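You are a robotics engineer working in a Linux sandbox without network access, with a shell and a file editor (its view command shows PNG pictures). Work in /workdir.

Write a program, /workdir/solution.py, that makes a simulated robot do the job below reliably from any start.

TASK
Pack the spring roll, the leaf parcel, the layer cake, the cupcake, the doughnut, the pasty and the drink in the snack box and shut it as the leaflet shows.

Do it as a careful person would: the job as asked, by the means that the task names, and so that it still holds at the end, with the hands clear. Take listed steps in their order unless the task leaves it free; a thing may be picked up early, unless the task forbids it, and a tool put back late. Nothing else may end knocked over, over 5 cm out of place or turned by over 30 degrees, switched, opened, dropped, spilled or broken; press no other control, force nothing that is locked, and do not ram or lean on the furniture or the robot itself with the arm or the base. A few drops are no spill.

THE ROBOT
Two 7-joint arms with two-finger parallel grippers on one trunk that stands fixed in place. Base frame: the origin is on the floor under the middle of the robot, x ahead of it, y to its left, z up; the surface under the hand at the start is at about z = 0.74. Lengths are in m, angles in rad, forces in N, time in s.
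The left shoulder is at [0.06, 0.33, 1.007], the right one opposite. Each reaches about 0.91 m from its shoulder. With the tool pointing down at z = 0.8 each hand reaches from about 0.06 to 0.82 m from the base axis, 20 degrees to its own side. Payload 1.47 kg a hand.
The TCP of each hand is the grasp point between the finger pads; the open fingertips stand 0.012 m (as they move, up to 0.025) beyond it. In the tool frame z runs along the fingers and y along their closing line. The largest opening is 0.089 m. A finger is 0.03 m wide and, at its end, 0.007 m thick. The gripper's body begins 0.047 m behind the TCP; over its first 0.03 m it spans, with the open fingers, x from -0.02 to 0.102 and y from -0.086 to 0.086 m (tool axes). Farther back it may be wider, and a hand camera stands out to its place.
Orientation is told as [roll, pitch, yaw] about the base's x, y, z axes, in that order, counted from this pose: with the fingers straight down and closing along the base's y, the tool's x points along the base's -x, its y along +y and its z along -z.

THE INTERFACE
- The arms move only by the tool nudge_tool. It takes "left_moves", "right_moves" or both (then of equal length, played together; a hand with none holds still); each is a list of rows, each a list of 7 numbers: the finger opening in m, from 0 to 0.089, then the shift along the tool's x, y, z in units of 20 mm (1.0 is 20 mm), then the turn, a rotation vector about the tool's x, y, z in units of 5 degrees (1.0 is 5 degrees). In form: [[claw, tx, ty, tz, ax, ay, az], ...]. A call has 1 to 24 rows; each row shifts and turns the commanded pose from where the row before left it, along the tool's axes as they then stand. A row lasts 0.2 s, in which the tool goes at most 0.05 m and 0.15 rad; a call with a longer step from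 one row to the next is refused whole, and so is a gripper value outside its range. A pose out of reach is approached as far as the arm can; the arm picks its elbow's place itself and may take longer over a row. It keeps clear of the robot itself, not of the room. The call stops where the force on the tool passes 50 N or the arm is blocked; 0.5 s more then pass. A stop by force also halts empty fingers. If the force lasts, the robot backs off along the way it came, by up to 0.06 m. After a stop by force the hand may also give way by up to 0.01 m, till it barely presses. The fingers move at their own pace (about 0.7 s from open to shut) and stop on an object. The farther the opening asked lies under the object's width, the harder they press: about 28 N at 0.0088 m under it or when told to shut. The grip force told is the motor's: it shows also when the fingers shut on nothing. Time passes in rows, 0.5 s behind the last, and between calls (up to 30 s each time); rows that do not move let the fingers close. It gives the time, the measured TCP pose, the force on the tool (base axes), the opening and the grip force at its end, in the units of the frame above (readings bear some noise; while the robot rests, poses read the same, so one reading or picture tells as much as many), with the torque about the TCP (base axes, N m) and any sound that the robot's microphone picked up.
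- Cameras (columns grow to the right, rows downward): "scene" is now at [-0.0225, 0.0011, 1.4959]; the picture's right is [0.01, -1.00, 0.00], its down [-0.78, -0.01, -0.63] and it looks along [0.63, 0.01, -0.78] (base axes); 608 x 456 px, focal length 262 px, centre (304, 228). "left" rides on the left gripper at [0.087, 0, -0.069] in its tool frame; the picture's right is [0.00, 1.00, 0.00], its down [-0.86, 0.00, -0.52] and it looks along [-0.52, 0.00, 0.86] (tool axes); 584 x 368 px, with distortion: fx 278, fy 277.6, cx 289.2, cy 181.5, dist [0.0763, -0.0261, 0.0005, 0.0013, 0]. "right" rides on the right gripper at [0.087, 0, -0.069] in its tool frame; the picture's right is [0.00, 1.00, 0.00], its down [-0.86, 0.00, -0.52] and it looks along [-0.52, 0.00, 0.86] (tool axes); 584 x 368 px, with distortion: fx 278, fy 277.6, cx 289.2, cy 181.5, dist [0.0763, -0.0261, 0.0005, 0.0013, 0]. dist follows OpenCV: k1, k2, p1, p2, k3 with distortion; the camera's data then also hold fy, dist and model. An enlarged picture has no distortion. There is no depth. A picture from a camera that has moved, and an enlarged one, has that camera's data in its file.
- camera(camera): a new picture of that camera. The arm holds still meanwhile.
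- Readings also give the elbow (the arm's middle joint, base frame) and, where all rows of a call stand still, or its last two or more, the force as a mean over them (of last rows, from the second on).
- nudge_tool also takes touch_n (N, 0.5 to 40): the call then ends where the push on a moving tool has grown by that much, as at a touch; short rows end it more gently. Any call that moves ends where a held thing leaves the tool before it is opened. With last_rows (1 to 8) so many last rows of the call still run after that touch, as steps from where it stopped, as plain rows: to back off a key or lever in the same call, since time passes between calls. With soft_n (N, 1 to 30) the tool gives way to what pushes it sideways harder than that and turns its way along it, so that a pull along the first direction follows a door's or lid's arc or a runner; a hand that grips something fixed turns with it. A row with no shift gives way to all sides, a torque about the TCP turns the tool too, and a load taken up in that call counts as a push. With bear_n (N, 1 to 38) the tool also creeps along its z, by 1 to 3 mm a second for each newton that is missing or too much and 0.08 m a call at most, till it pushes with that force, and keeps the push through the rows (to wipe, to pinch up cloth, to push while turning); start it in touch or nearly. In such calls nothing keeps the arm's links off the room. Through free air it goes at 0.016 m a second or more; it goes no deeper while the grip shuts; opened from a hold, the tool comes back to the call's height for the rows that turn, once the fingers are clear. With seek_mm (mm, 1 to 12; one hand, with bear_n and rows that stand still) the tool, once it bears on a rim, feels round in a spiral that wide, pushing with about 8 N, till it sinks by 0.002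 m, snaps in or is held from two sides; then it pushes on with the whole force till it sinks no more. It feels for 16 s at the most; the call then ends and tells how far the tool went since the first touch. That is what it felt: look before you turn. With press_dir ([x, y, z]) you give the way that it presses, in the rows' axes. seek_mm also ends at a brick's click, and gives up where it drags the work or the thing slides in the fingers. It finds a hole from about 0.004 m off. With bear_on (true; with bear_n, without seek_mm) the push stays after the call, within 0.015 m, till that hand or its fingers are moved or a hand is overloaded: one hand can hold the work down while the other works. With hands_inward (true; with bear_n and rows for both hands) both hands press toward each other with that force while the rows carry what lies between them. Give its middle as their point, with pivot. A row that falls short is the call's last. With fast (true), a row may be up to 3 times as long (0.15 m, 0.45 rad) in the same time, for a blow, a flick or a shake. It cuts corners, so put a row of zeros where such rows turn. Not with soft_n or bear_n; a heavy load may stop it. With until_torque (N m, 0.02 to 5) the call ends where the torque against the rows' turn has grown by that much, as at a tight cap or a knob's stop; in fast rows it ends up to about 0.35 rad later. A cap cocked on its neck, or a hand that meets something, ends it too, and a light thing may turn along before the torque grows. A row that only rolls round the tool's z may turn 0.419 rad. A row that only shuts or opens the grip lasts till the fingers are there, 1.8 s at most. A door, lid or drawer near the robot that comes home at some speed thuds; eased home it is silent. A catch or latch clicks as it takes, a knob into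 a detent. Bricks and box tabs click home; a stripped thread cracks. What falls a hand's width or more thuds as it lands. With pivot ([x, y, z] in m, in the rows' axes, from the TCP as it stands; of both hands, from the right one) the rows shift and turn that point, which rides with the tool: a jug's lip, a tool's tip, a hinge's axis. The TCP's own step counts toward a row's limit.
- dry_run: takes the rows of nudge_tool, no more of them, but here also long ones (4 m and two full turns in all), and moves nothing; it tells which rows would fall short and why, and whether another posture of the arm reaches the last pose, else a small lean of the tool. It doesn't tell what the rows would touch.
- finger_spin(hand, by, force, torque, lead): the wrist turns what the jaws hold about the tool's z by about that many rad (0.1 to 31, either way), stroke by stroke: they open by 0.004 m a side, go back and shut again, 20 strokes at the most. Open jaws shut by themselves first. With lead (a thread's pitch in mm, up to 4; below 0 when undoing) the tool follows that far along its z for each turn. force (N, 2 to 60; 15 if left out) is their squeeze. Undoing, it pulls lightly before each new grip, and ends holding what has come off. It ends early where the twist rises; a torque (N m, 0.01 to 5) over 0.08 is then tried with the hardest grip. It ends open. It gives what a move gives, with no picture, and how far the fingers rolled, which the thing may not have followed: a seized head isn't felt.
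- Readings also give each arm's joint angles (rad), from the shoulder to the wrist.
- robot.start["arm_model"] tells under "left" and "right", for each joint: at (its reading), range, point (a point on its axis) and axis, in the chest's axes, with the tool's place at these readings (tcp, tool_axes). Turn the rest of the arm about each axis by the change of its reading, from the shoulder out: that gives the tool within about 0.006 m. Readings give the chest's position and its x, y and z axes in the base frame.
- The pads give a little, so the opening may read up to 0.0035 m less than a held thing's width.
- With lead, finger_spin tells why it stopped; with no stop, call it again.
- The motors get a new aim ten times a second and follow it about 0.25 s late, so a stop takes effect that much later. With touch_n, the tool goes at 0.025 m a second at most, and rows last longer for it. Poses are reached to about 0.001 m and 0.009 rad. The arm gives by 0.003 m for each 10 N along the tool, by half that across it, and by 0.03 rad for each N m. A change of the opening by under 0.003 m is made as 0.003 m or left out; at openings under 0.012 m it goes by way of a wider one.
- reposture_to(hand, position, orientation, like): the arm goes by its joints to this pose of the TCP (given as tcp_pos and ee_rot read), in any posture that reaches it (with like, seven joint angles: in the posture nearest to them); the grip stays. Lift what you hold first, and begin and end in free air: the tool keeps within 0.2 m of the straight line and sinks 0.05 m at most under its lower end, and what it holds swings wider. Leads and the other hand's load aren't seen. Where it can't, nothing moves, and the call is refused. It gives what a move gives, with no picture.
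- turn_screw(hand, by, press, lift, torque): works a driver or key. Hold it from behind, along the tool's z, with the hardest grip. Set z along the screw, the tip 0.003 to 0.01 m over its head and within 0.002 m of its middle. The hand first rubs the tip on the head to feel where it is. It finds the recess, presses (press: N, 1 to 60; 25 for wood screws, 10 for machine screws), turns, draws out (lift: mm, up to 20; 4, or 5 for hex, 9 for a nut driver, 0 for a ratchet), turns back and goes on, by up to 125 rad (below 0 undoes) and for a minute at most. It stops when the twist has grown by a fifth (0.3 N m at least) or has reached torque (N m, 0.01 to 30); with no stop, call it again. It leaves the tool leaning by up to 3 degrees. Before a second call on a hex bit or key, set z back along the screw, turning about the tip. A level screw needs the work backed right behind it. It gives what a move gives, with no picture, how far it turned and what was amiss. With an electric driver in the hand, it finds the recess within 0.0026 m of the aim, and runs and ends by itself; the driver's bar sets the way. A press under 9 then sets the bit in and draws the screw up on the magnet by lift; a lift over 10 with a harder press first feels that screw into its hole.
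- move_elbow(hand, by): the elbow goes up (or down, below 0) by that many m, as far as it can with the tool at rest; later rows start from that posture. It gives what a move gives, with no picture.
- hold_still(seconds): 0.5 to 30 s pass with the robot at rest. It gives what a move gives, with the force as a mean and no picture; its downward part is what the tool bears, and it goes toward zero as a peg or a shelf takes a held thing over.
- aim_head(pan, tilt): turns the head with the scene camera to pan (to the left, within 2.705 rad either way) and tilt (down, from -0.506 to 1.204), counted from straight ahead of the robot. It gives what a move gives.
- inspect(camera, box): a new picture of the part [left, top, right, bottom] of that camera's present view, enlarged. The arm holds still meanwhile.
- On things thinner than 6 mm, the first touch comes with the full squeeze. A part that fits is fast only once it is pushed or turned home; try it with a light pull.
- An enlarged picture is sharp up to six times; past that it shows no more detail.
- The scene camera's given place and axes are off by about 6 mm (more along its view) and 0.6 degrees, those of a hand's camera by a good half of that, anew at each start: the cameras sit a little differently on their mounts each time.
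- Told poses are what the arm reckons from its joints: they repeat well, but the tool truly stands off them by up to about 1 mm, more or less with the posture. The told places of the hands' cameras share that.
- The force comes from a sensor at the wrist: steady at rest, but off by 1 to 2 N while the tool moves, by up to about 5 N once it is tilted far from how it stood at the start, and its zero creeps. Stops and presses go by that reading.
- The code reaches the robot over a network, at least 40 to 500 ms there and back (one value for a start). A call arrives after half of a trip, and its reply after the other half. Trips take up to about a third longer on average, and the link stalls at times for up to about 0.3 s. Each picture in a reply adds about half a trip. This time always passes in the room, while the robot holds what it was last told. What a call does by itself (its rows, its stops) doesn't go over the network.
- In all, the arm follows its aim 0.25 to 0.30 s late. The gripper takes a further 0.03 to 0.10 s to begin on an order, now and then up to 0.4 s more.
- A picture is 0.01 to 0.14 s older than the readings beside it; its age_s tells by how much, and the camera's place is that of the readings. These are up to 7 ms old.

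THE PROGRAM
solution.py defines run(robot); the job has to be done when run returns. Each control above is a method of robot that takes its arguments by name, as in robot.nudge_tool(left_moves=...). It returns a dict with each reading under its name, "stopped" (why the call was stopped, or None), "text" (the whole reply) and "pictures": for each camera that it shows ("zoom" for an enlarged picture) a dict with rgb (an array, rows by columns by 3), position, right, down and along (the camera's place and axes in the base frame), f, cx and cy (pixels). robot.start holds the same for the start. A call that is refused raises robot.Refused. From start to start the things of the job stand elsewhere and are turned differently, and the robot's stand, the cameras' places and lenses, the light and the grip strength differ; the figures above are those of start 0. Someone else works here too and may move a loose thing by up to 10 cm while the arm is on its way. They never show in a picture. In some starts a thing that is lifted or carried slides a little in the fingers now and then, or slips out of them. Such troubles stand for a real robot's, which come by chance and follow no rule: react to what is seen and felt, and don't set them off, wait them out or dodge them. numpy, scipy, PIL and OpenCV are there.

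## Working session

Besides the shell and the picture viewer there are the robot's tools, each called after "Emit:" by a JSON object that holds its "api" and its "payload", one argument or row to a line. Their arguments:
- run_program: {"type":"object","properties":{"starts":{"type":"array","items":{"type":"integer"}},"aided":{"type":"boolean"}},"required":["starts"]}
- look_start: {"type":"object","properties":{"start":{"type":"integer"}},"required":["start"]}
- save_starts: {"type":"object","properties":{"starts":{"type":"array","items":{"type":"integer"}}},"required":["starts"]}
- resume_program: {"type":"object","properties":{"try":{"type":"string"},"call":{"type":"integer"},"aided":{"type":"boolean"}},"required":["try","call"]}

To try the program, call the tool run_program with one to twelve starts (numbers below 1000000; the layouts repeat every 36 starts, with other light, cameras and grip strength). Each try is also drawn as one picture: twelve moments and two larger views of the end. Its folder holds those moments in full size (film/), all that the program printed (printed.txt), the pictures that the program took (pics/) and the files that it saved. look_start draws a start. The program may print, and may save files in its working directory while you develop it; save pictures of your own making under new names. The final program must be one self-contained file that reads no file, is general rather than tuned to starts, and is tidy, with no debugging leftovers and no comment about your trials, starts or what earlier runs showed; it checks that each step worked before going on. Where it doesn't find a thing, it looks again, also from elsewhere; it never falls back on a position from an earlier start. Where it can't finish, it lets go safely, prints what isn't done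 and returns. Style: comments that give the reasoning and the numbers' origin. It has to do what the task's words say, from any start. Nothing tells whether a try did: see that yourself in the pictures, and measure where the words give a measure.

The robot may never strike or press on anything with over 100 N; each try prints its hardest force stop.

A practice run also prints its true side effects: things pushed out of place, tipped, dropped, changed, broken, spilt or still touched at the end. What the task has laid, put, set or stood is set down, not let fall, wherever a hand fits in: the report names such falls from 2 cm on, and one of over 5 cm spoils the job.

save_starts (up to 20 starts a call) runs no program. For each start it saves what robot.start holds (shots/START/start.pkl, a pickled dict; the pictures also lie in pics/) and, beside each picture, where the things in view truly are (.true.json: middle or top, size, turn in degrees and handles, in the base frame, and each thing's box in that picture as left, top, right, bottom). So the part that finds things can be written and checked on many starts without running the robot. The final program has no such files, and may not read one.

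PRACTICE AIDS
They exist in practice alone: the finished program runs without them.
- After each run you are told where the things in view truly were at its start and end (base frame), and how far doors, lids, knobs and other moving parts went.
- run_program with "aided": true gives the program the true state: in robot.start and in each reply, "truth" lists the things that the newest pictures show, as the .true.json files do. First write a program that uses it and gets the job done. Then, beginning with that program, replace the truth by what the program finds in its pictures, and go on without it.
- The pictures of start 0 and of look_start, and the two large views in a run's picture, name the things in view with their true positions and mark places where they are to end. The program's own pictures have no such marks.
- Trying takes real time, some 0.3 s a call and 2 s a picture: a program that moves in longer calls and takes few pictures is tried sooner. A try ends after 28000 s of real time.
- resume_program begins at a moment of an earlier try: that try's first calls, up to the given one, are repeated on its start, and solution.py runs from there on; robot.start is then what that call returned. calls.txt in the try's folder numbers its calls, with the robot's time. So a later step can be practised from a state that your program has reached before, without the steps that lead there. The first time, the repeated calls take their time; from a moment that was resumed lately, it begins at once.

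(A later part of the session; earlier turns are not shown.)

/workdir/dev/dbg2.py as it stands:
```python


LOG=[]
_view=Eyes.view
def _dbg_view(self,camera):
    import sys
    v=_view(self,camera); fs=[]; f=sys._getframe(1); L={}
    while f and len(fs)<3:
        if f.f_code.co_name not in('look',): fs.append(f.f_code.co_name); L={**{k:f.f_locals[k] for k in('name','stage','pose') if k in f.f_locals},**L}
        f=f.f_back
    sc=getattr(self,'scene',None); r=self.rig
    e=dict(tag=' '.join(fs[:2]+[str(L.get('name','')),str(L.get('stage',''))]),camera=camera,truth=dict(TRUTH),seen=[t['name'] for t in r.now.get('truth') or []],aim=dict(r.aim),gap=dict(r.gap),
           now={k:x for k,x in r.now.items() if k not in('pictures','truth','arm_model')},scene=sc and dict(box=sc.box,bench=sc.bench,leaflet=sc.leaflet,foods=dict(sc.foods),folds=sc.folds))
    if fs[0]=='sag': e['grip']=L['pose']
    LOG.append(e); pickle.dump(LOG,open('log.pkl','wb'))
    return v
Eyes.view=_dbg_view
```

Emit:
{"api": "run_program", "payload": {
  "starts": [46,36,37,38,39,40],
  "aided": true
}}

```text
start 46: the program ran to its end; ended at 669 s after 387 calls; force stops 0; side effects: none; picture: runs/036_start46/film.png
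truly, at the start (base frame, m): spring roll middle [0.682, -0.231, 0.753], turned -31.0 degrees; snack box inside top [0.609, -0.04, 0.742], turned -90.0 degrees; leaf parcel middle [0.551, -0.241, 0.752], turned 134.0 degrees; cupcake middle [0.513, 0.318, 0.759], turned 37.0 degrees; doughnut middle [0.767, 0.133, 0.751], turned 86.0 degrees; pasty middle [0.632, 0.154, 0.75], turned -42.0 degrees; drink middle [0.884, 0.165, 0.76], turned -145.0 degrees; snack box middle [0.605, -0.04, 0.741], turned -90.0 degrees; snack box tuck flap middle [0.679, -0.04, 0.988], turned to 0.0 degrees (shut 90.0, open 0.0); snack box right lid wing middle [0.679, -0.164, 0.886], turned to 0.0 degrees (shut 90.0, open 0.0); snack box right wall top middle [0.605, -0.144, 0.811], turned to 90.0 degrees (shut 90.0, open 0.0); snack box right front ear middle [0.565, -0.143, 0.774], turned to 89.6 degrees (shut 90.0, open 0.0); snack box left lid wing middle [0.678, 0.085, 0.886], turned to 0.0 degrees (shut 90.0, open 0.0); snack box front wall middle [0.532, -0.04, 0.776], turned to 90.0 degrees (shut 90.0, open 0.0); snack box lid middle [0.679, -0.04, 0.883], turned to 0.0 degrees (shut 90.0, open 0.0); snack box left wall top middle [0.605, 0.064, 0.811], turned to 90.0 degrees (shut 90.0, open 0.0)
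truly, at the end (base frame, m): spring roll middle [0.602, 0.035, 0.755], turned 180.0 degrees; snack box inside top [0.623, -0.038, 0.742], turned -90.0 degrees; doughnut middle [0.662, -0.012, 0.753], turned 161.0 degrees; pasty middle [0.594, -0.02, 0.752], turned 179.0 degrees; snack box middle [0.619, -0.038, 0.741], turned -90.0 degrees; short teal divider middle [0.535, 0.455, 0.768], turned -90.0 degrees; long white divider middle [0.575, 0.455, 0.768], turned -90.0 degrees; divider rack middle [0.575, 0.455, 0.75], turned -90.0 degrees; snack box right wall top middle [0.618, -0.142, 0.811], turned to 90.7 degrees (shut 90.0, open 0.0); long white divider middle [0.615, 0.455, 0.768], turned -90.0 degrees; snack box tuck flap middle [0.547, -0.038, 0.779], turned to 90.8 degrees (shut 90.0, open 0.0); snack box front wall middle [0.545, -0.038, 0.776], turned to 89.2 degrees (shut 90.0, open 0.0); snack box left wall top middle [0.619, 0.065, 0.811], turned to 89.8 degrees (shut 90.0, open 0.0)
truly, parts that move: snack box tuck flap turns from 90 (shut) to 0 (open) degrees: 0 at the start, 0 to 114.4 on the way, 90.8 at the end; snack box right lid wing turns from 90 (shut) to 0 (open) degrees: 0 at the start, -0.2 to 94.3 on the way, 88.5 at the end; snack box right wall top turns from 90 (shut) to 0 (open) degrees: 90 at the start, 90 to 90.9 on the way, 90.7 at the end; snack box right front ear turns from 90 (shut) to 0 (open) degrees: 89.6 at the start, 89.6 to 89.7 on the way, 89.6 at the end; snack box left lid wing turns from 90 (shut) to 0 (open) degrees: 0 at the start, -0.2 to 94.4 on the way, 89.1 at the end; snack box front wall turns from 90 (shut) to 0 (open) degrees: 90 at the start, 89.2 to 90 on the way, 89.2 at the end; snack box lid turns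 from 90 (shut) to 0 (open) degrees: 0 at the start, -0.4 to 88.8 on the way, 88.8 at the end; snack box left wall top turns from 90 (shut) to 0 (open) degrees: 90 at the start, 89.7 to 90 on the way, 89.8 at the end
leaflet [ 0.215 -0.388] -0.9 0.37
survey t17 box [ 2. -0.] spri 4 leaf 2 laye 2 cupc 5 doug 10 past 1 drin 14
sprin r 2.8 0.4 ok s p t79
leaf  r 0.7 0.0 ok s p p t145
layer cake room [-0.12  0.08] []
layer r 7.0 3.1 aside
   moved at stage 1 False 0.0
layer r 6.8 3.1 aside
   moved at stage 1 False 0.0
layer r 7.7 4.4 aside
layer r 0.8 0.0 ok s p t301
cupca l 0.9 0.2 ok s p t357
dough l 1.3 0.2 ok s p t422
pasty room [-0.16  0.  ] []
pasty l 0.9 0.0 ok s t490
drink l 2.6 0.8 aside
drink l 0.4 0.0 ok s 15,-3/0 t571
shut 0.90 0.89 0.79 0.78
All seven are in the box, and it is shut.

start 36: the program ran to its end; ended at 732 s after 439 calls; force stops 0; side effects: none; picture: runs/036_start36/film.png
truly, at the start (base frame, m): snack box inside top [0.559, 0.01, 0.742], turned -90.0 degrees; leaf parcel middle [0.616, -0.289, 0.752], turned 133.0 degrees; layer cake middle [0.405, 0.012, 0.752], turned -6.0 degrees; cupcake middle [0.68, 0.167, 0.759], turned 106.0 degrees; doughnut middle [0.412, 0.247, 0.751], turned 123.0 degrees; pasty middle [0.771, 0.176, 0.75], turned -172.0 degrees; drink middle [0.583, 0.369, 0.76], turned -113.0 degrees; snack box middle [0.555, 0.01, 0.741], turned -90.0 degrees; snack box right wall top middle [0.555, -0.094, 0.811], turned to 90.0 degrees (shut 90.0, open 0.0); snack box right lid wing middle [0.629, -0.114, 0.886], turned to 0.0 degrees (shut 90.0, open 0.0); snack box tuck flap middle [0.629, 0.01, 0.988], turned to 0.0 degrees (shut 90.0, open 0.0); snack box right front ear middle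 [0.515, -0.093, 0.774], turned to 89.6 degrees (shut 90.0, open 0.0); snack box lid middle [0.629, 0.01, 0.883], turned to 0.0 degrees (shut 90.0, open 0.0); snack box right inner wall middle [0.555, -0.091, 0.776], turned to 90.0 degrees (shut 90.0, open 0.0); snack box right outer wall middle [0.555, -0.096, 0.776], turned to 89.6 degrees (shut 90.0, open 0.0); snack box front wall middle [0.481, 0.01, 0.776], turned to 90.0 degrees (shut 90.0, open 0.0)
truly, at the end (base frame, m): spring roll middle [0.419, 0.164, 0.755], turned 0.0 degrees; snack box inside top [0.439, 0.091, 0.742], turned -90.0 degrees; leaf parcel middle [0.472, 0.017, 0.754], turned -180.0 degrees; layer cake middle [0.399, 0.017, 0.754], turned -2.0 degrees; cupcake middle [0.479, 0.062, 0.761], turned -47.0 degrees; doughnut middle [0.477, 0.116, 0.753], turned 50.0 degrees; pasty middle [0.405, 0.109, 0.752], turned -180.0 degrees; drink middle [0.583, 0.369, 0.76], turned -113.0 degrees; snack box middle [0.435, 0.091, 0.741], turned -90.0 degrees; snack box left lid wing middle [0.508, 0.216, 0.886], turned to 0.0 degrees (shut 90.0, open 0.0); long white divider middle [0.565, 0.505, 0.768], turned -90.0 degrees; long white divider middle [0.525, 0.505, 0.768], turned -90.0 degrees; clear gift box lid middle [0.685, 0.505, 0.771], turned -90.0 degrees; short teal divider middle [0.485, 0.505, 0.768], turned -90.0 degrees; divider rack middle [0.525, 0.505, 0.75], turned -90.0 degrees; snack box left wall top middle [0.434, 0.195, 0.811], turned to 89.9 degrees (shut 90.0, open 0.0)
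truly, parts that move: snack box right wall top turns from 90 (shut) to 0 (open) degrees: 90 at the start, 90 to 90.5 on the way, 90.5 at the end; snack box right lid wing turns from 90 (shut) to 0 (open) degrees: 0 at the start, 0 to 0 on the way, -0 at the end; snack box tuck flap turns from 90 (shut) to 0 (open) degrees: 0 at the start, 0 to 0 on the way, 0 at the end; snack box right front ear turns from 90 (shut) to 0 (open) degrees: 89.6 at the start, 89.6 to 89.7 on the way, 89.6 at the end; snack box lid turns from 90 (shut) to 0 (open) degrees: 0 at the start, 0 to 0 on the way, -0 at the end; snack box right inner wall turns from 90 (shut) to 0 (open) degrees: 90 at the start, 89.9 to 90.1 on the way, 89.9 at the end; snack box right outer wall turns from 90 (shut) to 0 (open) degrees: 89.6 at the start, 89.6 to 89.8 on the way, 89.7 at the end; snack box front wall turns from 90 (shut) to 0 (open) degrees: 90 at the start, 90 to 90 on the way, 90 at the end
leaflet [ 0.159 -0.379] 5.1 0.37
survey t31 box [0. 1.] spri 2 leaf 5 laye 1 cupc 1 doug 2 past 1 drin 3
spring roll room [-0.04  0.08] ['layer cake']
layer l 0.8 0.0 okspring roll room [-0.04  0.08] []
sprin r 1.4 0.4 ok s p t168
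leaf  r 0.7 0.0 ok s p p t239
layer l 0.8 0.0 ok s p t297
cupca l 2.6 0.6 aside
cupca l 0.8 0.0 ok s p t413
dough l 1.0 0.0 ok s p t470
pasty room [-0.12  0.08] []
pasty l 1.1 0.2 ok   gap 29.7 w 30.0 0.5 0.6
 s -1,-4/6 t548
drink l 0.6 0.0 ok   moved at stage 2 False 0.0
drink l 0.6 0.0 ok   moved at stage 2 False 0.0
drink l 0.6 0.0 ok   moved at stage 2 False 0.0
drink l 0.6 0.0 ok   moved at stage 2 False 0.0
drink l 0.6 0.0 ok   moved at stage 2 False 0.0
drink l 0.6 0.0 ok   moved at stage 2 False 0.0
drink l 0.6 0.0 ok   moved at stage 2 False 0.0
drink l 0.6 0.0 ok   moved at stage 2 False 0.0
drink l 0.6 0.0 ok   moved at stage 2 False 0.0
drink l 0.6 0.0 ok   moved at stage 2 False 0.0
drink l 0.6 0.0 ok   moved at stage 2 False 0.0
drink l 0.6 0.0 ok   moved at stage 2 False 0.0
Stopped, as the drink didn't get into the box. Not packed: drink. The box isn't shut.

start 37: the program ran to its end; ended at 679 s after 363 calls; force stops 0; side effects: none; picture: runs/036_start37/film.png
truly, at the start (base frame, m): spring roll middle [0.433, -0.181, 0.753], turned 71.0 degrees; snack box inside top [0.559, -0.04, 0.742], turned -90.0 degrees; layer cake middle [0.61, -0.259, 0.752], turned -161.0 degrees; cupcake middle [0.638, 0.123, 0.759], turned 105.0 degrees; pasty middle [0.411, -0.002, 0.75], turned -65.0 degrees; drink middle [0.482, 0.2, 0.76], turned 30.0 degrees; snack box middle [0.555, -0.04, 0.741], turned -90.0 degrees; snack box right lid wing middle [0.629, -0.164, 0.886], turned to 0.0 degrees (shut 90.0, open 0.0); snack box left lid wing middle [0.628, 0.085, 0.886], turned to 0.0 degrees (shut 90.0, open 0.0); snack box tuck flap middle [0.629, -0.04, 0.988], turned to 0.0 degrees (shut 90.0, open 0.0); snack box right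 wall top middle [0.555, -0.144, 0.811], turned to 90.0 degrees (shut 90.0, open 0.0); snack box left wall top middle [0.555, 0.064, 0.811], turned to 90.0 degrees (shut 90.0, open 0.0); snack box right outer wall middle [0.555, -0.146, 0.776], turned to 89.6 degrees (shut 90.0, open 0.0); snack box right inner wall middle [0.555, -0.141, 0.776], turned to 90.0 degrees (shut 90.0, open 0.0); snack box lid middle [0.629, -0.04, 0.883], turned to 0.0 degrees (shut 90.0, open 0.0); snack box left outer wall middle [0.555, 0.066, 0.776], turned to 89.6 degrees (shut 90.0, open 0.0)
truly, at the end (base frame, m): spring roll middle [0.55, 0.03, 0.755], turned 179.0 degrees; snack box inside top [0.57, -0.043, 0.742], turned -91.0 degrees; leaf parcel middle [0.6, -0.116, 0.754], turned -1.0 degrees; layer cake middle [0.53, -0.116, 0.754], turned 0.0 degrees; cupcake middle [0.609, -0.072, 0.761], turned -124.0 degrees; doughnut middle [0.608, -0.017, 0.753], turned -109.0 degrees; pasty middle [0.538, -0.028, 0.752], turned 0.0 degrees; drink middle [0.523, -0.075, 0.762], turned 15.0 degrees; snack box middle [0.566, -0.043, 0.741], turned -91.0 degrees; snack box tuck flap middle [0.511, -0.042, 0.908], turned to 64.9 degrees (shut 90.0, open 0.0); snack box left lid wing middle [0.569, 0.056, 0.848], turned to 87.9 degrees (shut 90.0, open 0.0); snack box left wall top middle [0.567, 0.061, 0.811], turned to 90.2 degrees (shut 90.0, open 0.0); snack box lid middle [0.59, -0.043, 0.864], turned to 42.4 degrees (shut 90.0, open 0.0); snack box left outer wall middle [0.567, 0.063, 0.776], turned to 89.6 degrees (shut 90.0, open 0.0); snack box left inner wall middle [0.567, 0.058, 0.776], turned to 89.6 degrees (shut 90.0, open 0.0); snack box right lid wing middle [0.567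, -0.141, 0.848], turned to 87.9 degrees (shut 90.0, open 0.0)
truly, parts that move: snack box right lid wing turns from 90 (shut) to 0 (open) degrees: 0 at the start, 0 to 94.9 on the way, 87.9 at the end; snack box left lid wing turns from 90 (shut) to 0 (open) degrees: 0 at the start, -0.1 to 94 on the way, 87.9 at the end; snack box tuck flap turns from 90 (shut) to 0 (open) degrees: 0 at the start, 0 to 111.2 on the way, 64.9 at the end; snack box right wall top turns from 90 (shut) to 0 (open) degrees: 90 at the start, 90 to 90.6 on the way, 90.3 at the end; snack box left wall top turns from 90 (shut) to 0 (open) degrees: 90 at the start, 89.9 to 90.5 on the way, 90.2 at the end; snack box right outer wall turns from 90 (shut) to 0 (open) degrees: 89.6 at the start, 89.6 to 90.1 on the way, 89.7 at the end; snack box right inner wall turns from 90 (shut) to 0 (open) degrees: 90 at the start, 89.7 to 90 on the way, 89.7 at the end; snack box lid turns from 90 (shut) to 0 (open) degrees: 0 at the start, -0.5 to 49 on the way, 42.4 at the end
leaflet [ 0.211 -0.379] -1.5 0.32
survey t33 box [ 0. -2.] spri 4 leaf 1 laye 5 cupc 3 doug 1 past 4 drin 1
sprin r 0.8 0.0 ok s p t95
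leaf parcel room [-0.12  0.08] ['pasty']
pasty r 1.9 0.4 okleaf parcel room [-0.12  0.08] []
leaf  r 0.8 0.0 ok s p p t243
layer r 0.8 0.0 ok s p t307
cupca l 1.1 0.2 ok s p t373
dough l 2.6 0.4 aside
dough l 1.0 0.0 ok s p t472
pasty r 1.0 0.0 ok   gap 30.6 w 31.6 17.6 0.5
 s 0,-7/-3 t518
drink room [-0.08  0.04] []
drink l 0.5 0.0 ok room 1 s -14,-7/0 t586
Stopped, as something stopped the hand at the flap. Not packed: nothing. The box isn't shut.

start 38: the program ran to its end; ended at 569 s after 337 calls; force stops 0; side effects: none; picture: runs/036_start38/film.png
truly, at the start (base frame, m): spring roll middle [0.519, -0.293, 0.753], turned -30.0 degrees; snack box inside top [0.559, -0.09, 0.742], turned -90.0 degrees; leaf parcel middle [0.426, -0.07, 0.752], turned -166.0 degrees; layer cake middle [0.631, -0.401, 0.752], turned -159.0 degrees; cupcake middle [0.339, -0.131, 0.759], turned -97.0 degrees; doughnut middle [0.717, 0.032, 0.751], turned -19.0 degrees; pasty middle [0.7, -0.186, 0.75], turned -94.0 degrees; drink middle [0.481, 0.101, 0.76], turned 152.0 degrees; snack box middle [0.555, -0.09, 0.741], turned -90.0 degrees; snack box right lid wing middle [0.629, -0.214, 0.886], turned to 0.0 degrees (shut 90.0, open 0.0); snack box left lid wing middle [0.628, 0.035, 0.886], turned to 0.0 degrees (shut 90.0, open 0.0); snack box left wall top middle [0.555, 0.014, 0.811], turned to 90.0 degrees (shut 90.0, open 0.0); snack box right wall top middle [0.555, -0.194, 0.811], turned to 90.0 degrees (shut 90.0, open 0.0); snack box left front ear middle [0.515, 0.014, 0.774], turned to 89.6 degrees (shut 90.0, open 0.0); snack box tuck flap middle [0.629, -0.09, 0.988], turned to 0.0 degrees (shut 90.0, open 0.0); snack box left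 outer wall middle [0.555, 0.016, 0.776], turned to 89.6 degrees (shut 90.0, open 0.0)
truly, at the end (base frame, m): spring roll middle [0.546, -0.016, 0.755], turned 0.0 degrees; snack box inside top [0.567, -0.09, 0.742], turned -90.0 degrees; doughnut middle [0.604, -0.063, 0.753], turned 72.0 degrees; pasty middle [0.537, -0.07, 0.752], turned 0.0 degrees; snack box middle [0.563, -0.09, 0.741], turned -90.0 degrees; short teal divider middle [0.485, 0.405, 0.768], turned -90.0 degrees; long white divider middle [0.525, 0.405, 0.768], turned -90.0 degrees; snack box right front ear middle [0.522, -0.194, 0.775], turned to 89.6 degrees (shut 90.0, open 0.0); snack box right wall top middle [0.563, -0.194, 0.811], turned to 90.2 degrees (shut 90.0, open 0.0); divider rack middle [0.525, 0.405, 0.75], turned -90.0 degrees; long white divider middle [0.565, 0.405, 0.768], turned -90.0 degrees; snack box right lid wing middle [0.56, -0.188, 0.784], turned to 88.6 degrees (shut 90.0, open 0.0); snack box right outer wall middle [0.563, -0.196, 0.776], turned to 89.6 degrees (shut 90.0, open 0.0); snack box tuck flap middle [0.491, -0.09, 0.778], turned to 90.5 degrees (shut 90.0, open 0.0); snack box front wall middle [0.489, -0.09, 0.776], turned to 89.2 degrees (shut 90.0, open 0.0); snack box lid middle [0.562, -0.09, 0.811], turned to 89.1 degrees (shut 90.0, open 0.0)
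truly, parts that move: snack box right lid wing turns from 90 (shut) to 0 (open) degrees: 0 at the start, -0.2 to 94.4 on the way, 88.6 at the end; snack box left lid wing turns from 90 (shut) to 0 (open) degrees: 0 at the start, 0 to 94.6 on the way, 89 at the end; snack box left wall top turns from 90 (shut) to 0 (open) degrees: 90 at the start, 89.7 to 90 on the way, 89.8 at the end; snack box right wall top turns from 90 (shut) to 0 (open) degrees: 90 at the start, 89.9 to 90.3 on the way, 90.2 at the end; snack box left front ear turns from 90 (shut) to 0 (open) degrees: 89.6 at the start, 89.6 to 89.6 on the way, 89.6 at the end; snack box tuck flap turns from 90 (shut) to 0 (open) degrees: 0 at the start, 0 to 120.2 on the way, 90.5 at the end; snack box left outer wall turns from 90 (shut) to 0 (open) degrees: 89.6 at the start, 89.6 to 89.6 on the way, 89.6 at the end; snack box right outer wall turns from 90 (shut) to 0 (open) degrees: 89.6 at the start, 89.6 to 90 on the way, 89.6 at the end
leaflet [ 0.21  -0.338] -1.2 0.31
survey t32 box [-0. -1.] spri 2 leaf 2 laye 1 cupc 13 doug 2 past 3 drin 2
sprin r 0.7 0.0 ok   moved at stage 1 True 0.075
sprin r 0.7 0.0 ok s p t97
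leaf  r 0.7 0.0 ok s p p t164
layer r 0.8 0.0 ok s p t217
cupca r 0.7 0.0 ok s p t268
doughnut room [-0.04  0.  ] []
dough l 1.3 0.2 ok s p t352
pasty r 2.7 0.6 aside
pasty r 0.9 0.0 ok s t430
drink l 0.5 0.0 ok room 3 s -14,-4/0 t470
shut 0.86 0.86 0.77 0.70
All seven are in the box, and it is shut.

start 39: the program ran to its end; ended at 507 s after 316 calls; force stops 0; side effects: none; picture: runs/036_start39/film.png
truly, at the start (base frame, m): spring roll middle [0.439, -0.244, 0.753], turned 163.0 degrees; snack box inside top [0.559, 0.01, 0.742], turned -90.0 degrees; leaf parcel middle [0.667, -0.141, 0.752], turned 176.0 degrees; cupcake middle [0.365, 0.112, 0.759], turned -37.0 degrees; doughnut middle [0.529, 0.208, 0.751], turned -18.0 degrees; pasty middle [0.44, 0.301, 0.75], turned 110.0 degrees; drink middle [0.615, 0.259, 0.76], turned 166.0 degrees; snack box middle [0.555, 0.01, 0.741], turned -90.0 degrees; snack box tuck flap middle [0.629, 0.01, 0.988], turned to 0.0 degrees (shut 90.0, open 0.0); snack box right lid wing middle [0.629, -0.115, 0.886], turned to 0.0 degrees (shut 90.0, open 0.0); snack box right wall top middle [0.555, -0.094, 0.811], turned to 90.0 degrees (shut 90.0, open 0.0); snack box right front ear middle [0.515, -0.094, 0.774], turned to 89.6 degrees (shut 90.0, open 0.0); snack box lid middle [0.629, 0.01, 0.883], turned to 0.0 degrees (shut 90.0, open 0.0); snack box right inner wall middle [0.555, -0.091, 0.776], turned to 90.0 degrees (shut 90.0, open 0.0); snack box right outer wall middle [0.555, -0.096, 0.776], turned to 89.6 degrees (shut 90.0, open 0.0); snack box front wall middle [0.481, 0.01, 0.776], turned to 90.0 degrees (shut 90.0, open 0.0)
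truly, at the end (base frame, m): spring roll middle [0.547, 0.084, 0.755], turned 179.0 degrees; snack box inside top [0.567, 0.01, 0.742], turned -91.0 degrees; doughnut middle [0.605, 0.038, 0.753], turned -60.0 degrees; pasty middle [0.538, 0.031, 0.752], turned -1.0 degrees; drink middle [0.537, -0.015, 0.762], turned 120.0 degrees; snack box middle [0.563, 0.01, 0.741], turned -91.0 degrees; short teal divider middle [0.485, 0.505, 0.768], turned -90.0 degrees; long white divider middle [0.525, 0.505, 0.768], turned -90.0 degrees; snack box left wall top middle [0.564, 0.114, 0.811], turned to 90.0 degrees (shut 90.0, open 0.0); divider rack middle [0.525, 0.505, 0.75], turned -90.0 degrees; snack box right wall top middle [0.562, -0.094, 0.811], turned to 90.5 degrees (shut 90.0, open 0.0); long white divider middle [0.565, 0.505, 0.768], turned -90.0 degrees; snack box left lid wing middle [0.561, 0.108, 0.784], turned to 88.6 degrees (shut 90.0, open 0.0); snack box left outer wall middle [0.564, 0.116, 0.776], turned to 89.6 degrees (shut 90.0, open 0.0); snack box left inner wall middle [0.564, 0.111, 0.776], turned to 90.0 degrees (shut 90.0, open 0.0); snack box tuck flap middle [0.491, 0.011, 0.779], turned to 90.7 degrees (shut 90.0, open 0.0)
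truly, parts that move: snack box tuck flap turns from 90 (shut) to 0 (open) degrees: 0 at the start, 0 to 119.3 on the way, 90.7 at the end; snack box right lid wing turns from 90 (shut) to 0 (open) degrees: 0 at the start, 0 to 94.5 on the way, 88.8 at the end; snack box right wall top turns from 90 (shut) to 0 (open) degrees: 90 at the start, 90 to 90.8 on the way, 90.5 at the end; snack box right front ear turns from 90 (shut) to 0 (open) degrees: 89.6 at the start, 89.6 to 89.7 on the way, 89.6 at the end; snack box lid turns from 90 (shut) to 0 (open) degrees: 0 at the start, -0.5 to 89 on the way, 89 at the end; snack box right inner wall turns from 90 (shut) to 0 (open) degrees: 90 at the start, 89.3 to 90 on the way, 89.3 at the end; snack box right outer wall turns from 90 (shut) to 0 (open) degrees: 89.6 at the start, 89.6 to 90 on the way, 89.7 at the end; snack box front wall turns from 90 (shut) to 0 (open) degrees: 90 at the start, 89.2 to 90 on the way, 89.2 at the end
leaflet [ 0.187 -0.364] -2.0 0.34
survey t26 box [1. 0.] spri 0 leaf 0 laye 1 cupc 5 doug 2 past 2 drin 3
sprin r 0.8 0.0 ok s p t78
leaf parcel room [-0.04  0.04] []
leaf  r 0.8 0.0 ok s p p t165
layer cake room [-0.08 -0.04] []
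layer l 0.9 0.0 ok s p t235
cupca l 0.7 0.0 ok s p t283
dough l 0.9 0.0 ok s p t336
pasty l 0.9 0.0 ok s 6,-2/0 true+[-6.  1.] t374
drink l 0.4 0.0 ok room 3 s t414
shut 0.91 0.88 0.78 0.78
All seven are in the box, and it is shut.

start 40: the program ran to its end; ended at 650 s after 356 calls; force stops 0; side effects: none; picture: runs/036_start40/film.png
truly, at the start (base frame, m): spring roll middle [0.43, -0.066, 0.753], turned -108.0 degrees; snack box inside top [0.609, 0.01, 0.742], turned -90.0 degrees; leaf parcel middle [0.732, -0.265, 0.752], turned -3.0 degrees; cupcake middle [0.905, 0.236, 0.759], turned -101.0 degrees; doughnut middle [0.526, 0.256, 0.751], turned 50.0 degrees; pasty middle [0.41, 0.194, 0.75], turned 115.0 degrees; drink middle [0.788, 0.177, 0.76], turned 14.0 degrees; snack box middle [0.605, 0.01, 0.741], turned -90.0 degrees; snack box tuck flap middle [0.679, 0.01, 0.988], turned to 0.0 degrees (shut 90.0, open 0.0); snack box right lid wing middle [0.679, -0.114, 0.886], turned to 0.0 degrees (shut 90.0, open 0.0); snack box right wall top middle [0.605, -0.094, 0.811], turned to 90.0 degrees (shut 90.0, open 0.0); snack box right front ear middle [0.565, -0.093, 0.774], turned to 89.6 degrees (shut 90.0, open 0.0); snack box right outer wall middle [0.605, -0.096, 0.776], turned to 89.6 degrees (shut 90.0, open 0.0); snack box right inner wall middle [0.605, -0.091, 0.776], turned to 90.0 degrees (shut 90.0, open 0.0); snack box lid middle [0.679, 0.01, 0.883], turned to 0.0 degrees (shut 90.0, open 0.0); snack box front wall middle [0.531, 0.01, 0.776], turned to 90.0 degrees (shut 90.0, open 0.0)
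truly, at the end (base frame, m): spring roll middle [0.596, 0.088, 0.755], turned -1.0 degrees; doughnut middle [0.654, 0.04, 0.753], turned 23.0 degrees; pasty middle [0.585, 0.033, 0.752], turned 179.0 degrees; snack box middle [0.612, 0.014, 0.741], turned -90.0 degrees; short teal divider middle [0.535, 0.505, 0.768], turned -90.0 degrees; long white divider middle [0.575, 0.505, 0.768], turned -90.0 degrees; snack box left wall top middle [0.613, 0.118, 0.811], turned to 89.8 degrees (shut 90.0, open 0.0); divider rack middle [0.575, 0.505, 0.75], turned -90.0 degrees; snack box right wall top middle [0.612, -0.09, 0.811], turned to 90.7 degrees (shut 90.0, open 0.0); snack box left lid wing middle [0.61, 0.112, 0.784], turned to 89.0 degrees (shut 90.0, open 0.0); long white divider middle [0.615, 0.505, 0.768], turned -90.0 degrees; snack box left outer wall middle [0.613, 0.12, 0.776], turned to 89.6 degrees (shut 90.0, open 0.0); snack box left inner wall middle [0.613, 0.115, 0.776], turned to 89.7 degrees (shut 90.0, open 0.0); snack box tuck flap middle [0.54, 0.015, 0.779], turned to 90.7 degrees (shut 90.0, open 0.0); snack box front wall middle [0.538, 0.015, 0.776], turned to 89.2 degrees (shut 90.0, open 0.0)
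truly, parts that move: snack box tuck flap turns from 90 (shut) to 0 (open) degrees: 0 at the start, 0 to 120.9 on the way, 90.7 at the end; snack box right lid wing turns from 90 (shut) to 0 (open) degrees: 0 at the start, 0 to 94.6 on the way, 88.6 at the end; snack box right wall top turns from 90 (shut) to 0 (open) degrees: 90 at the start, 90 to 91 on the way, 90.7 at the end; snack box right front ear turns from 90 (shut) to 0 (open) degrees: 89.6 at the start, 89.6 to 89.6 on the way, 89.6 at the end; snack box right outer wall turns from 90 (shut) to 0 (open) degrees: 89.6 at the start, 89.6 to 89.8 on the way, 89.7 at the end; snack box right inner wall turns from 90 (shut) to 0 (open) degrees: 90 at the start, 89.2 to 90 on the way, 89.2 at the end; snack box lid turns from 90 (shut) to 0 (open) degrees: 0 at the start, -0.2 to 88.9 on the way, 88.9 at the end; snack box front wall turns from 90 (shut) to 0 (open) degrees: 90 at the start, 89.2 to 90 on the way, 89.2 at the end
leaflet [ 0.198 -0.362] 0.2 0.33
survey t29 box [1. 0.] spri 1 leaf 1 laye 2 cupc 3 doug 2 past 1 drin 1
sprin r 0.8 0.0 ok s p t84
leaf  r 0.7 0.0 ok s p p t158
layer cake room [-0.2  0. ] []
layer r 2.4 0.4 aside
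   gap 28.5 w 28.3 5.9 0.8
layer r 0.8 0.0 ok s p t281
cupca l 2.9 0.8 aside
cupca l 1.0 0.2 ok s p t386
dough l 0.9 0.0 ok s p t444
pasty l 1.1 0.0 ok s 5,-1/0 true+[-7. -0.] t494
drink l 0.6 0.2 ok s 5,0/0 t540
shut 0.88 0.87 0.78 0.77
All seven are in the box, and it is shut.
```

```bash
cd /workdir/dev; ls; wc -l p*.py dbg*.py; cat mk.sh; cat p0_core.py p1_rig.py
```

```text
all.sh
data.py
dbg.py
dbg2.py
e1.py
e10.py
e11.py
e12.py
e13.py
e14.py
e2.py
e3.py
e4.py
e5.py
e6.py
e7.py
e8.py
e9.py
fake.py
geo.py
kin0.py
l0.pkl
l1.pkl
lay.py
leaflets.pkl
lib0.py
lib1.py
mk.sh
old_p6.py
old_p7.py
p0_core.py
p1_rig.py
p2_see.py
p3_things.py
p4_plan.py
p5_eyes.py
p5_eyes_aided.py
p5a_food.py
p6_pack.py
p6a_grasps.py
p7_shut.py
res.py
rims.pkl
rows.pkl
samples.pkl
st.py
state.py
t1.py
t10.py
t11.py
t12.py
t13.py
t14.py
t15.py
t16.py
t2.py
t3.py
t4.py
t5.py
t6.py
t7.py
t8.py
t9.py
util.py
v1.py
v10.py
v11.py
v12.py
v13.py
v14.py
v15.py
v16.py
v17.py
v18.py
v19.py
v2.py
v20.py
v21.py
v22.py
v23.py
v24.py
v25.py
v3.py
v4.py
v5.py
v6.py
v7.py
v8.py
v9.py
  163 p0_core.py
   81 p1_rig.py
  109 p2_see.py
   70 p3_things.py
  193 p4_plan.py
  157 p5_eyes.py
   57 p5_eyes_aided.py
   97 p5a_food.py
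  458 p6_pack.py
   19 p6a_grasps.py
  175 p7_shut.py
   51 dbg.py
   17 dbg2.py
 1647 total
#!/bin/bash
cd /workdir/dev; cat p0_core.py p1_rig.py p2_see.py p3_things.py p4_plan.py dbg.py p5a_food.py p5_eyes.py dbg2.py p6_pack.py p7_shut.py "$@" > ../solution.py; python3 -m pyflakes ../solution.py 2>/dev/null | head; python3 -c "import ast;ast.parse(open('/workdir/solution.py').read())"
from collections import namedtuple
from copy import copy
from itertools import chain, islice, product

import cv2
import numpy as np
from scipy.optimize import least_squares
from scipy.spatial.transform import Rotation

DEG = np.pi / 180
HANDS = ("left", "right")
SIDE = {"left": 1, "right": -1}
TABLE = 0.74


# ---------------------------------------------------------------- poses (4 x 4 matrices, stackable)

def shift(x=0.0, y=0.0, z=0.0):
    T = np.eye(4)
    T[:3, 3] = x, y, z
    return T


def turn(x=0.0, y=0.0, z=0.0):
    """A turn by this rotation vector."""
    T = np.eye(4)
    T[:3, :3] = Rotation.from_rotvec([x, y, z]).as_matrix()
    return T


def inverse(T):
    return np.linalg.inv(T)


def apply(T, points):
    return np.asarray(points) @ np.swapaxes(T[..., :3, :3], -1, -2) + T[..., None, :3, 3]


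def rotvec(T):
    return Rotation.from_matrix(T[..., :3, :3]).as_rotvec()


def blend(A, B, s):
    """The pose at share s of the straight way from A to B."""
    T = A @ turn(*s * rotvec(inverse(A) @ B))
    T[:3, 3] = A[:3, 3] + s * (B[:3, 3] - A[:3, 3])
    return T


def heading(T):
    return np.arctan2(T[1, 0], T[0, 0])


def apart(A, B):
    return np.linalg.norm(A[:3, 3] - B[:3, 3])


def wrap(angle, period=2 * np.pi):
    return (angle + period / 2) % period - period / 2


DOWN = np.diag([-1.0, 1.0, -1.0, 1.0])  # fingers down, closing along y, camera toward the robot
CAMERA = shift(.087, 0, -.0693) @ turn(y=-np.arcsin(.5165)) @ turn(z=90 * DEG)  # in tool axes, as the task gives it


# ---------------------------------------------------------------- the robot's shape and joints

def tip_depth(gap):
    """How far the fingertips stand beyond the TCP: the fingers swing on links."""
    return np.interp(gap, [0, .03, .045, .06, .075, .089], [.024, .0248, .0233, .0208, .017, .012])


def hand_balls(gap):
    """Balls (x, y, z, radius; tool axes) that fill the gripper at this opening."""
    h, t = gap / 2, tip_depth(gap)
    a = np.interp(gap, [0, .03, .045, .06, .075, .089], [.85, .585, .45, .305, .155, 0])  # the links' swing
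    knuckle = .035 + .053 * np.cos(a) - .021 * np.sin(a), -.091 + .053 * np.sin(a) + .021 * np.cos(a)
    quarter = [(x, h + .0035, t - d, .0035) for x in (.004, .0125) for d in (.0035, .012)]
    quarter += [(.0125, h + .0035, t - .024, .0035), (.005, h + .007, t - .016, .007), (.009, h + .009, t - .032, .007),
                (.009, h + .011, t - .046, .007), (.008, h + .026, t - .061, .007), (.006, *knuckle, .008),
                (.006, (h + .026 + knuckle[0]) / 2, (t - .061 + knuckle[1]) / 2, .007),
                (.009, .031, -.068, .022), (.009, .031, -.115, .024)]
    balls = [(i * x, j * y, z, r) for x, y, z, r in quarter for i in (1, -1) for j in (1, -1)]
    balls += [(0, 0, -.077, .031), (.094, 0, -.084, .02), (.062, 0, -.11, .016), (-.04, 0, -.103, .025),
              (0, 0, -.16, .045), (0, 0, -.21, .047)]
    return np.array(balls)


class Arm:
    """One arm's joints as robot.start tells them. All methods take stacks of postures."""

    def __init__(self, model, chest, side):
        self.side = side
        self.at = np.array(model["at"])
        self.low, self.high = np.array(model["range"]).T
        self.point = np.array(model["point"]) + chest
        self.axis = np.array(model["axis"]) / np.linalg.norm(model["axis"], axis=1)[:, None]
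        self.tool0 = shift(*(np.array(model["tcp"]) + chest))
        self.tool0[:3, :3] = Rotation.from_matrix(np.transpose(model["tool_axes"])).as_matrix()
        self.twist = np.zeros((7, 4, 4))
        for S, p, a in zip(self.twist, self.point, self.axis):
            S[:3, :3], S[:3, 3] = np.cross(np.eye(3), a), np.cross(p, a)
        # Balls (link, centre, radius) along the upper arm, round the elbow and along the forearm.
        P, A = self.point, self.axis
        along = A[4] * np.sign(A[4] @ (P[4] - P[3]))
        self.balls = [(2, P[1] + s * (P[2] - P[1]), .06) for s in (.5, .8)]
        self.balls += [(3, P[3] + s * A[3], .055) for s in (-.065, 0, .065)]
        self.balls += [(4, P[4] - s * along, .05) for s in (0, .06, .12, .18, .24, .3)]
        self.balls += [(4, P[4] - s * along + b * A[5], .045) for s in (0, .07) for b in (-.05, .05)]
        self.balls += [(5, P[6] - .1 * self.tool0[:3, 2], .052)]

    def links(self, q):
        angle = (q - self.at)[..., None, None]
        T = np.eye(4) + np.sin(angle) * self.twist + (1 - np.cos(angle)) * (self.twist @ self.twist)
        for i in range(1, 7):
            T[..., i, :, :] = T[..., i - 1, :, :] @ T[..., i, :, :]
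        return T

    def tool(self, q):
        return self.links(q)[..., 6, :, :] @ self.tool0

    def follow(self, q, goal, steps=4, free=np.ones(7)):
        """Least joint motion from q to the tool pose goal, as the robot's own rows move.
        Gives the postures and whether each is on its goal and well inside the joints' ranges."""
        q = np.array(np.broadcast_to(q, goal.shape[:-2] + (7,)))
        for step in range(steps + 1):
            L = self.links(q)
            T = L[..., 6, :, :] @ self.tool0
            error = np.concatenate([goal[..., :3, 3] - T[..., :3, 3],
                                    rotvec(goal[..., :3, :3] @ np.swapaxes(T[..., :3, :3], -1, -2))], -1)
            if step == steps:
                break
            A = np.einsum("...kij,kj->...ki", L[..., :3, :3], self.axis)
            P = np.einsum("...kij,kj->...ki", L[..., :3, :3], self.point) + L[..., :3, 3]
            J = np.concatenate([np.cross(A, T[..., None, :3, 3] - P), A], -1) * free[:, None]
            dq = (J @ np.linalg.solve(np.swapaxes(J, -1, -2) @ J + 1e-5 * np.eye(6), error[..., None]))[..., 0]
            q += dq / np.maximum(1, np.abs(dq).max(-1, keepdims=True) / .5)
        return q, np.abs(error).max(-1) < 1e-3

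    def sound(self, q):
        """Inside the joints' ranges, and the elbow bent enough that the tool can still go any way."""
        return (np.minimum(q - self.low, self.high - q).min(-1) > .06) & (q[..., 3] > .72)

    def solve(self, goal, swivel):
        """Elbow-up postures for a stack of tool poses, with the third joint (the elbow's swivel) as given."""
        wrist = goal[:, :3, 3] - .247 * goal[:, :3, 2] - self.point[0]
        q = np.tile([0, .2, 0, 1.9, 0, 1.1, 0], (len(goal), 1))
        q[:, 0], q[:, 2] = np.arctan2(wrist[:, 1], wrist[:, 0]) * self.axis[0, 2], swivel
        free = np.array([1, 1, 0, 1, 1, 1, 1.])
        for _ in range(2):  # the last joint only rolls the tool: set it first, so that the wrist needn't flip
            rest = inverse(self.tool(q)) @ goal
            q[:, 6] += np.arctan2(rest[:, 1, 0] - rest[:, 0, 1], rest[:, 0, 0] + rest[:, 1, 1]) \
                * np.sign(self.axis[6] @ self.tool0[:3, 2])
            q, there = self.follow(q, goal, 6, free)
        q[:, [4, 6]] = wrap(q[:, [4, 6]])
        return q, there & self.sound(q)

    def shape(self, q, hand):
        """Centres and radii of the arm's balls and of hand (balls in tool axes)."""
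        L = self.links(q)
        arm = [apply(L[..., link, :, :], [centre]) for link, centre, _ in self.balls]
        centres = np.concatenate(arm + [apply(L[..., 6, :, :] @ self.tool0, hand[:, :3])], -2)
        return centres, np.r_[[b[2] for b in self.balls], hand[:, 3]]


class Rig:
    """The robot's calls, in terms of poses."""

    def __init__(self, robot):
        self.robot, self.now = robot, robot.start
        chest = np.array(robot.start["chest position"])
        self.arm = {h: Arm(robot.start["arm_model"][h], chest, SIDE[h]) for h in HANDS}
        self.aim = {h: self.pose(h) for h in HANDS}  # rows count from the commanded pose
        self.gap = {h: min(self.now[h + "_width"], .089) for h in HANDS}

    def pose(self, hand):
        T = shift(*self.now[hand + "_tcp_pos"])
        T[:3, :3] = Rotation.from_euler("xyz", self.now[hand + "_ee_rot"]).as_matrix()
        return T @ DOWN

    def joints(self, hand):
        return np.array(self.now[hand + "_joint angles"])

    def call(self, name, **arguments):
        reply = getattr(self.robot, name)(**arguments)
        self.now = {**self.now, **reply}
        return reply

    def arrived(self, reply, goals):
        """Books the commanded poses after a move and tells whether it ran to its end."""
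        done = not reply["stopped"] and "out of reach" not in reply["text"]
        for hand, goal in goals.items():
            self.aim[hand] = goal if done else self.pose(hand)
        return done

    def play(self, ways, **options):
        """ways: for each hand a list of (pose, opening), one a row."""
        for first in range(0, max(map(len, ways.values())), 24):
            moves, goals = {}, {}
            for hand, way in ways.items():
                rows, goals[hand] = [], self.aim[hand]
                for T, gap in way[first:first + 24]:
                    step = inverse(goals[hand]) @ T
                    rows.append([float(v) for v in (gap, *step[:3, 3] / .02, *rotvec(step) / (5 * DEG))])
                    goals[hand], self.gap[hand] = T, gap
                moves[hand + "_moves"] = rows
            if not self.arrived(self.call("nudge_tool", **moves, **options), goals):
                return False
        return True

    def line(self, start, goal, gap, step=.025):
        """Rows of a straight move; step is the way a row (0.2 s)."""
        count = max(np.linalg.norm(goal[:3, 3] - start[:3, 3]) / step,
                    np.linalg.norm(rotvec(inverse(start) @ goal)) / .12, 1)
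        return [(blend(start, goal, s), gap) for s in np.linspace(0, 1, int(np.ceil(count)) + 1)[1:]]

    def glide(self, hand, goal, step=.025, **options):
        """A straight move. A light hold flickers, and the call then ends as if the thing were lost:
        the move goes on from there, and the next picture tells whether it is."""
        for _ in range(4):
            done = self.play({hand: self.line(self.aim[hand], goal, self.gap[hand], step)}, **options)
            if done or "left the tool" not in self.now["text"]:
                break
        return done

    def fingers(self, **gaps):
        """Sets the openings. A call that tells of a loosened hold ends early, so it is given once more."""
        return any(self.play({h: [(self.aim[h], float(np.clip(gap, 0, .089)))] for h, gap in gaps.items()}) for _ in range(2))

    def grips(self, hand):
        """Whether the fingers press on something. In free air they read 0.3 N at most; single readings jump about."""
        return np.median([self.call("hold_still", seconds=.5)[hand + "_finger_force"] for _ in range(3)]) > .55

    def swing(self, hand, q, goal=None, halvings=2):
        """Goes by the joints to posture q; goal is its exact tool pose. A long way that is refused is halved."""
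        goal = self.arm[hand].tool(q) if goal is None else goal
        angles = Rotation.from_matrix((goal @ DOWN)[:3, :3]).as_euler("xyz")
        try:
            reply = self.call("reposture_to", hand=hand, position=goal[:3, 3].tolist(),
                              orientation=angles.tolist(), like=q.tolist())
        except self.robot.Refused:
            return halvings > 0 and self.swing(hand, (self.joints(hand) + q) / 2, None, halvings - 1) \
                and self.swing(hand, q, goal, halvings - 1)
        return self.arrived(reply, {hand: goal})
```

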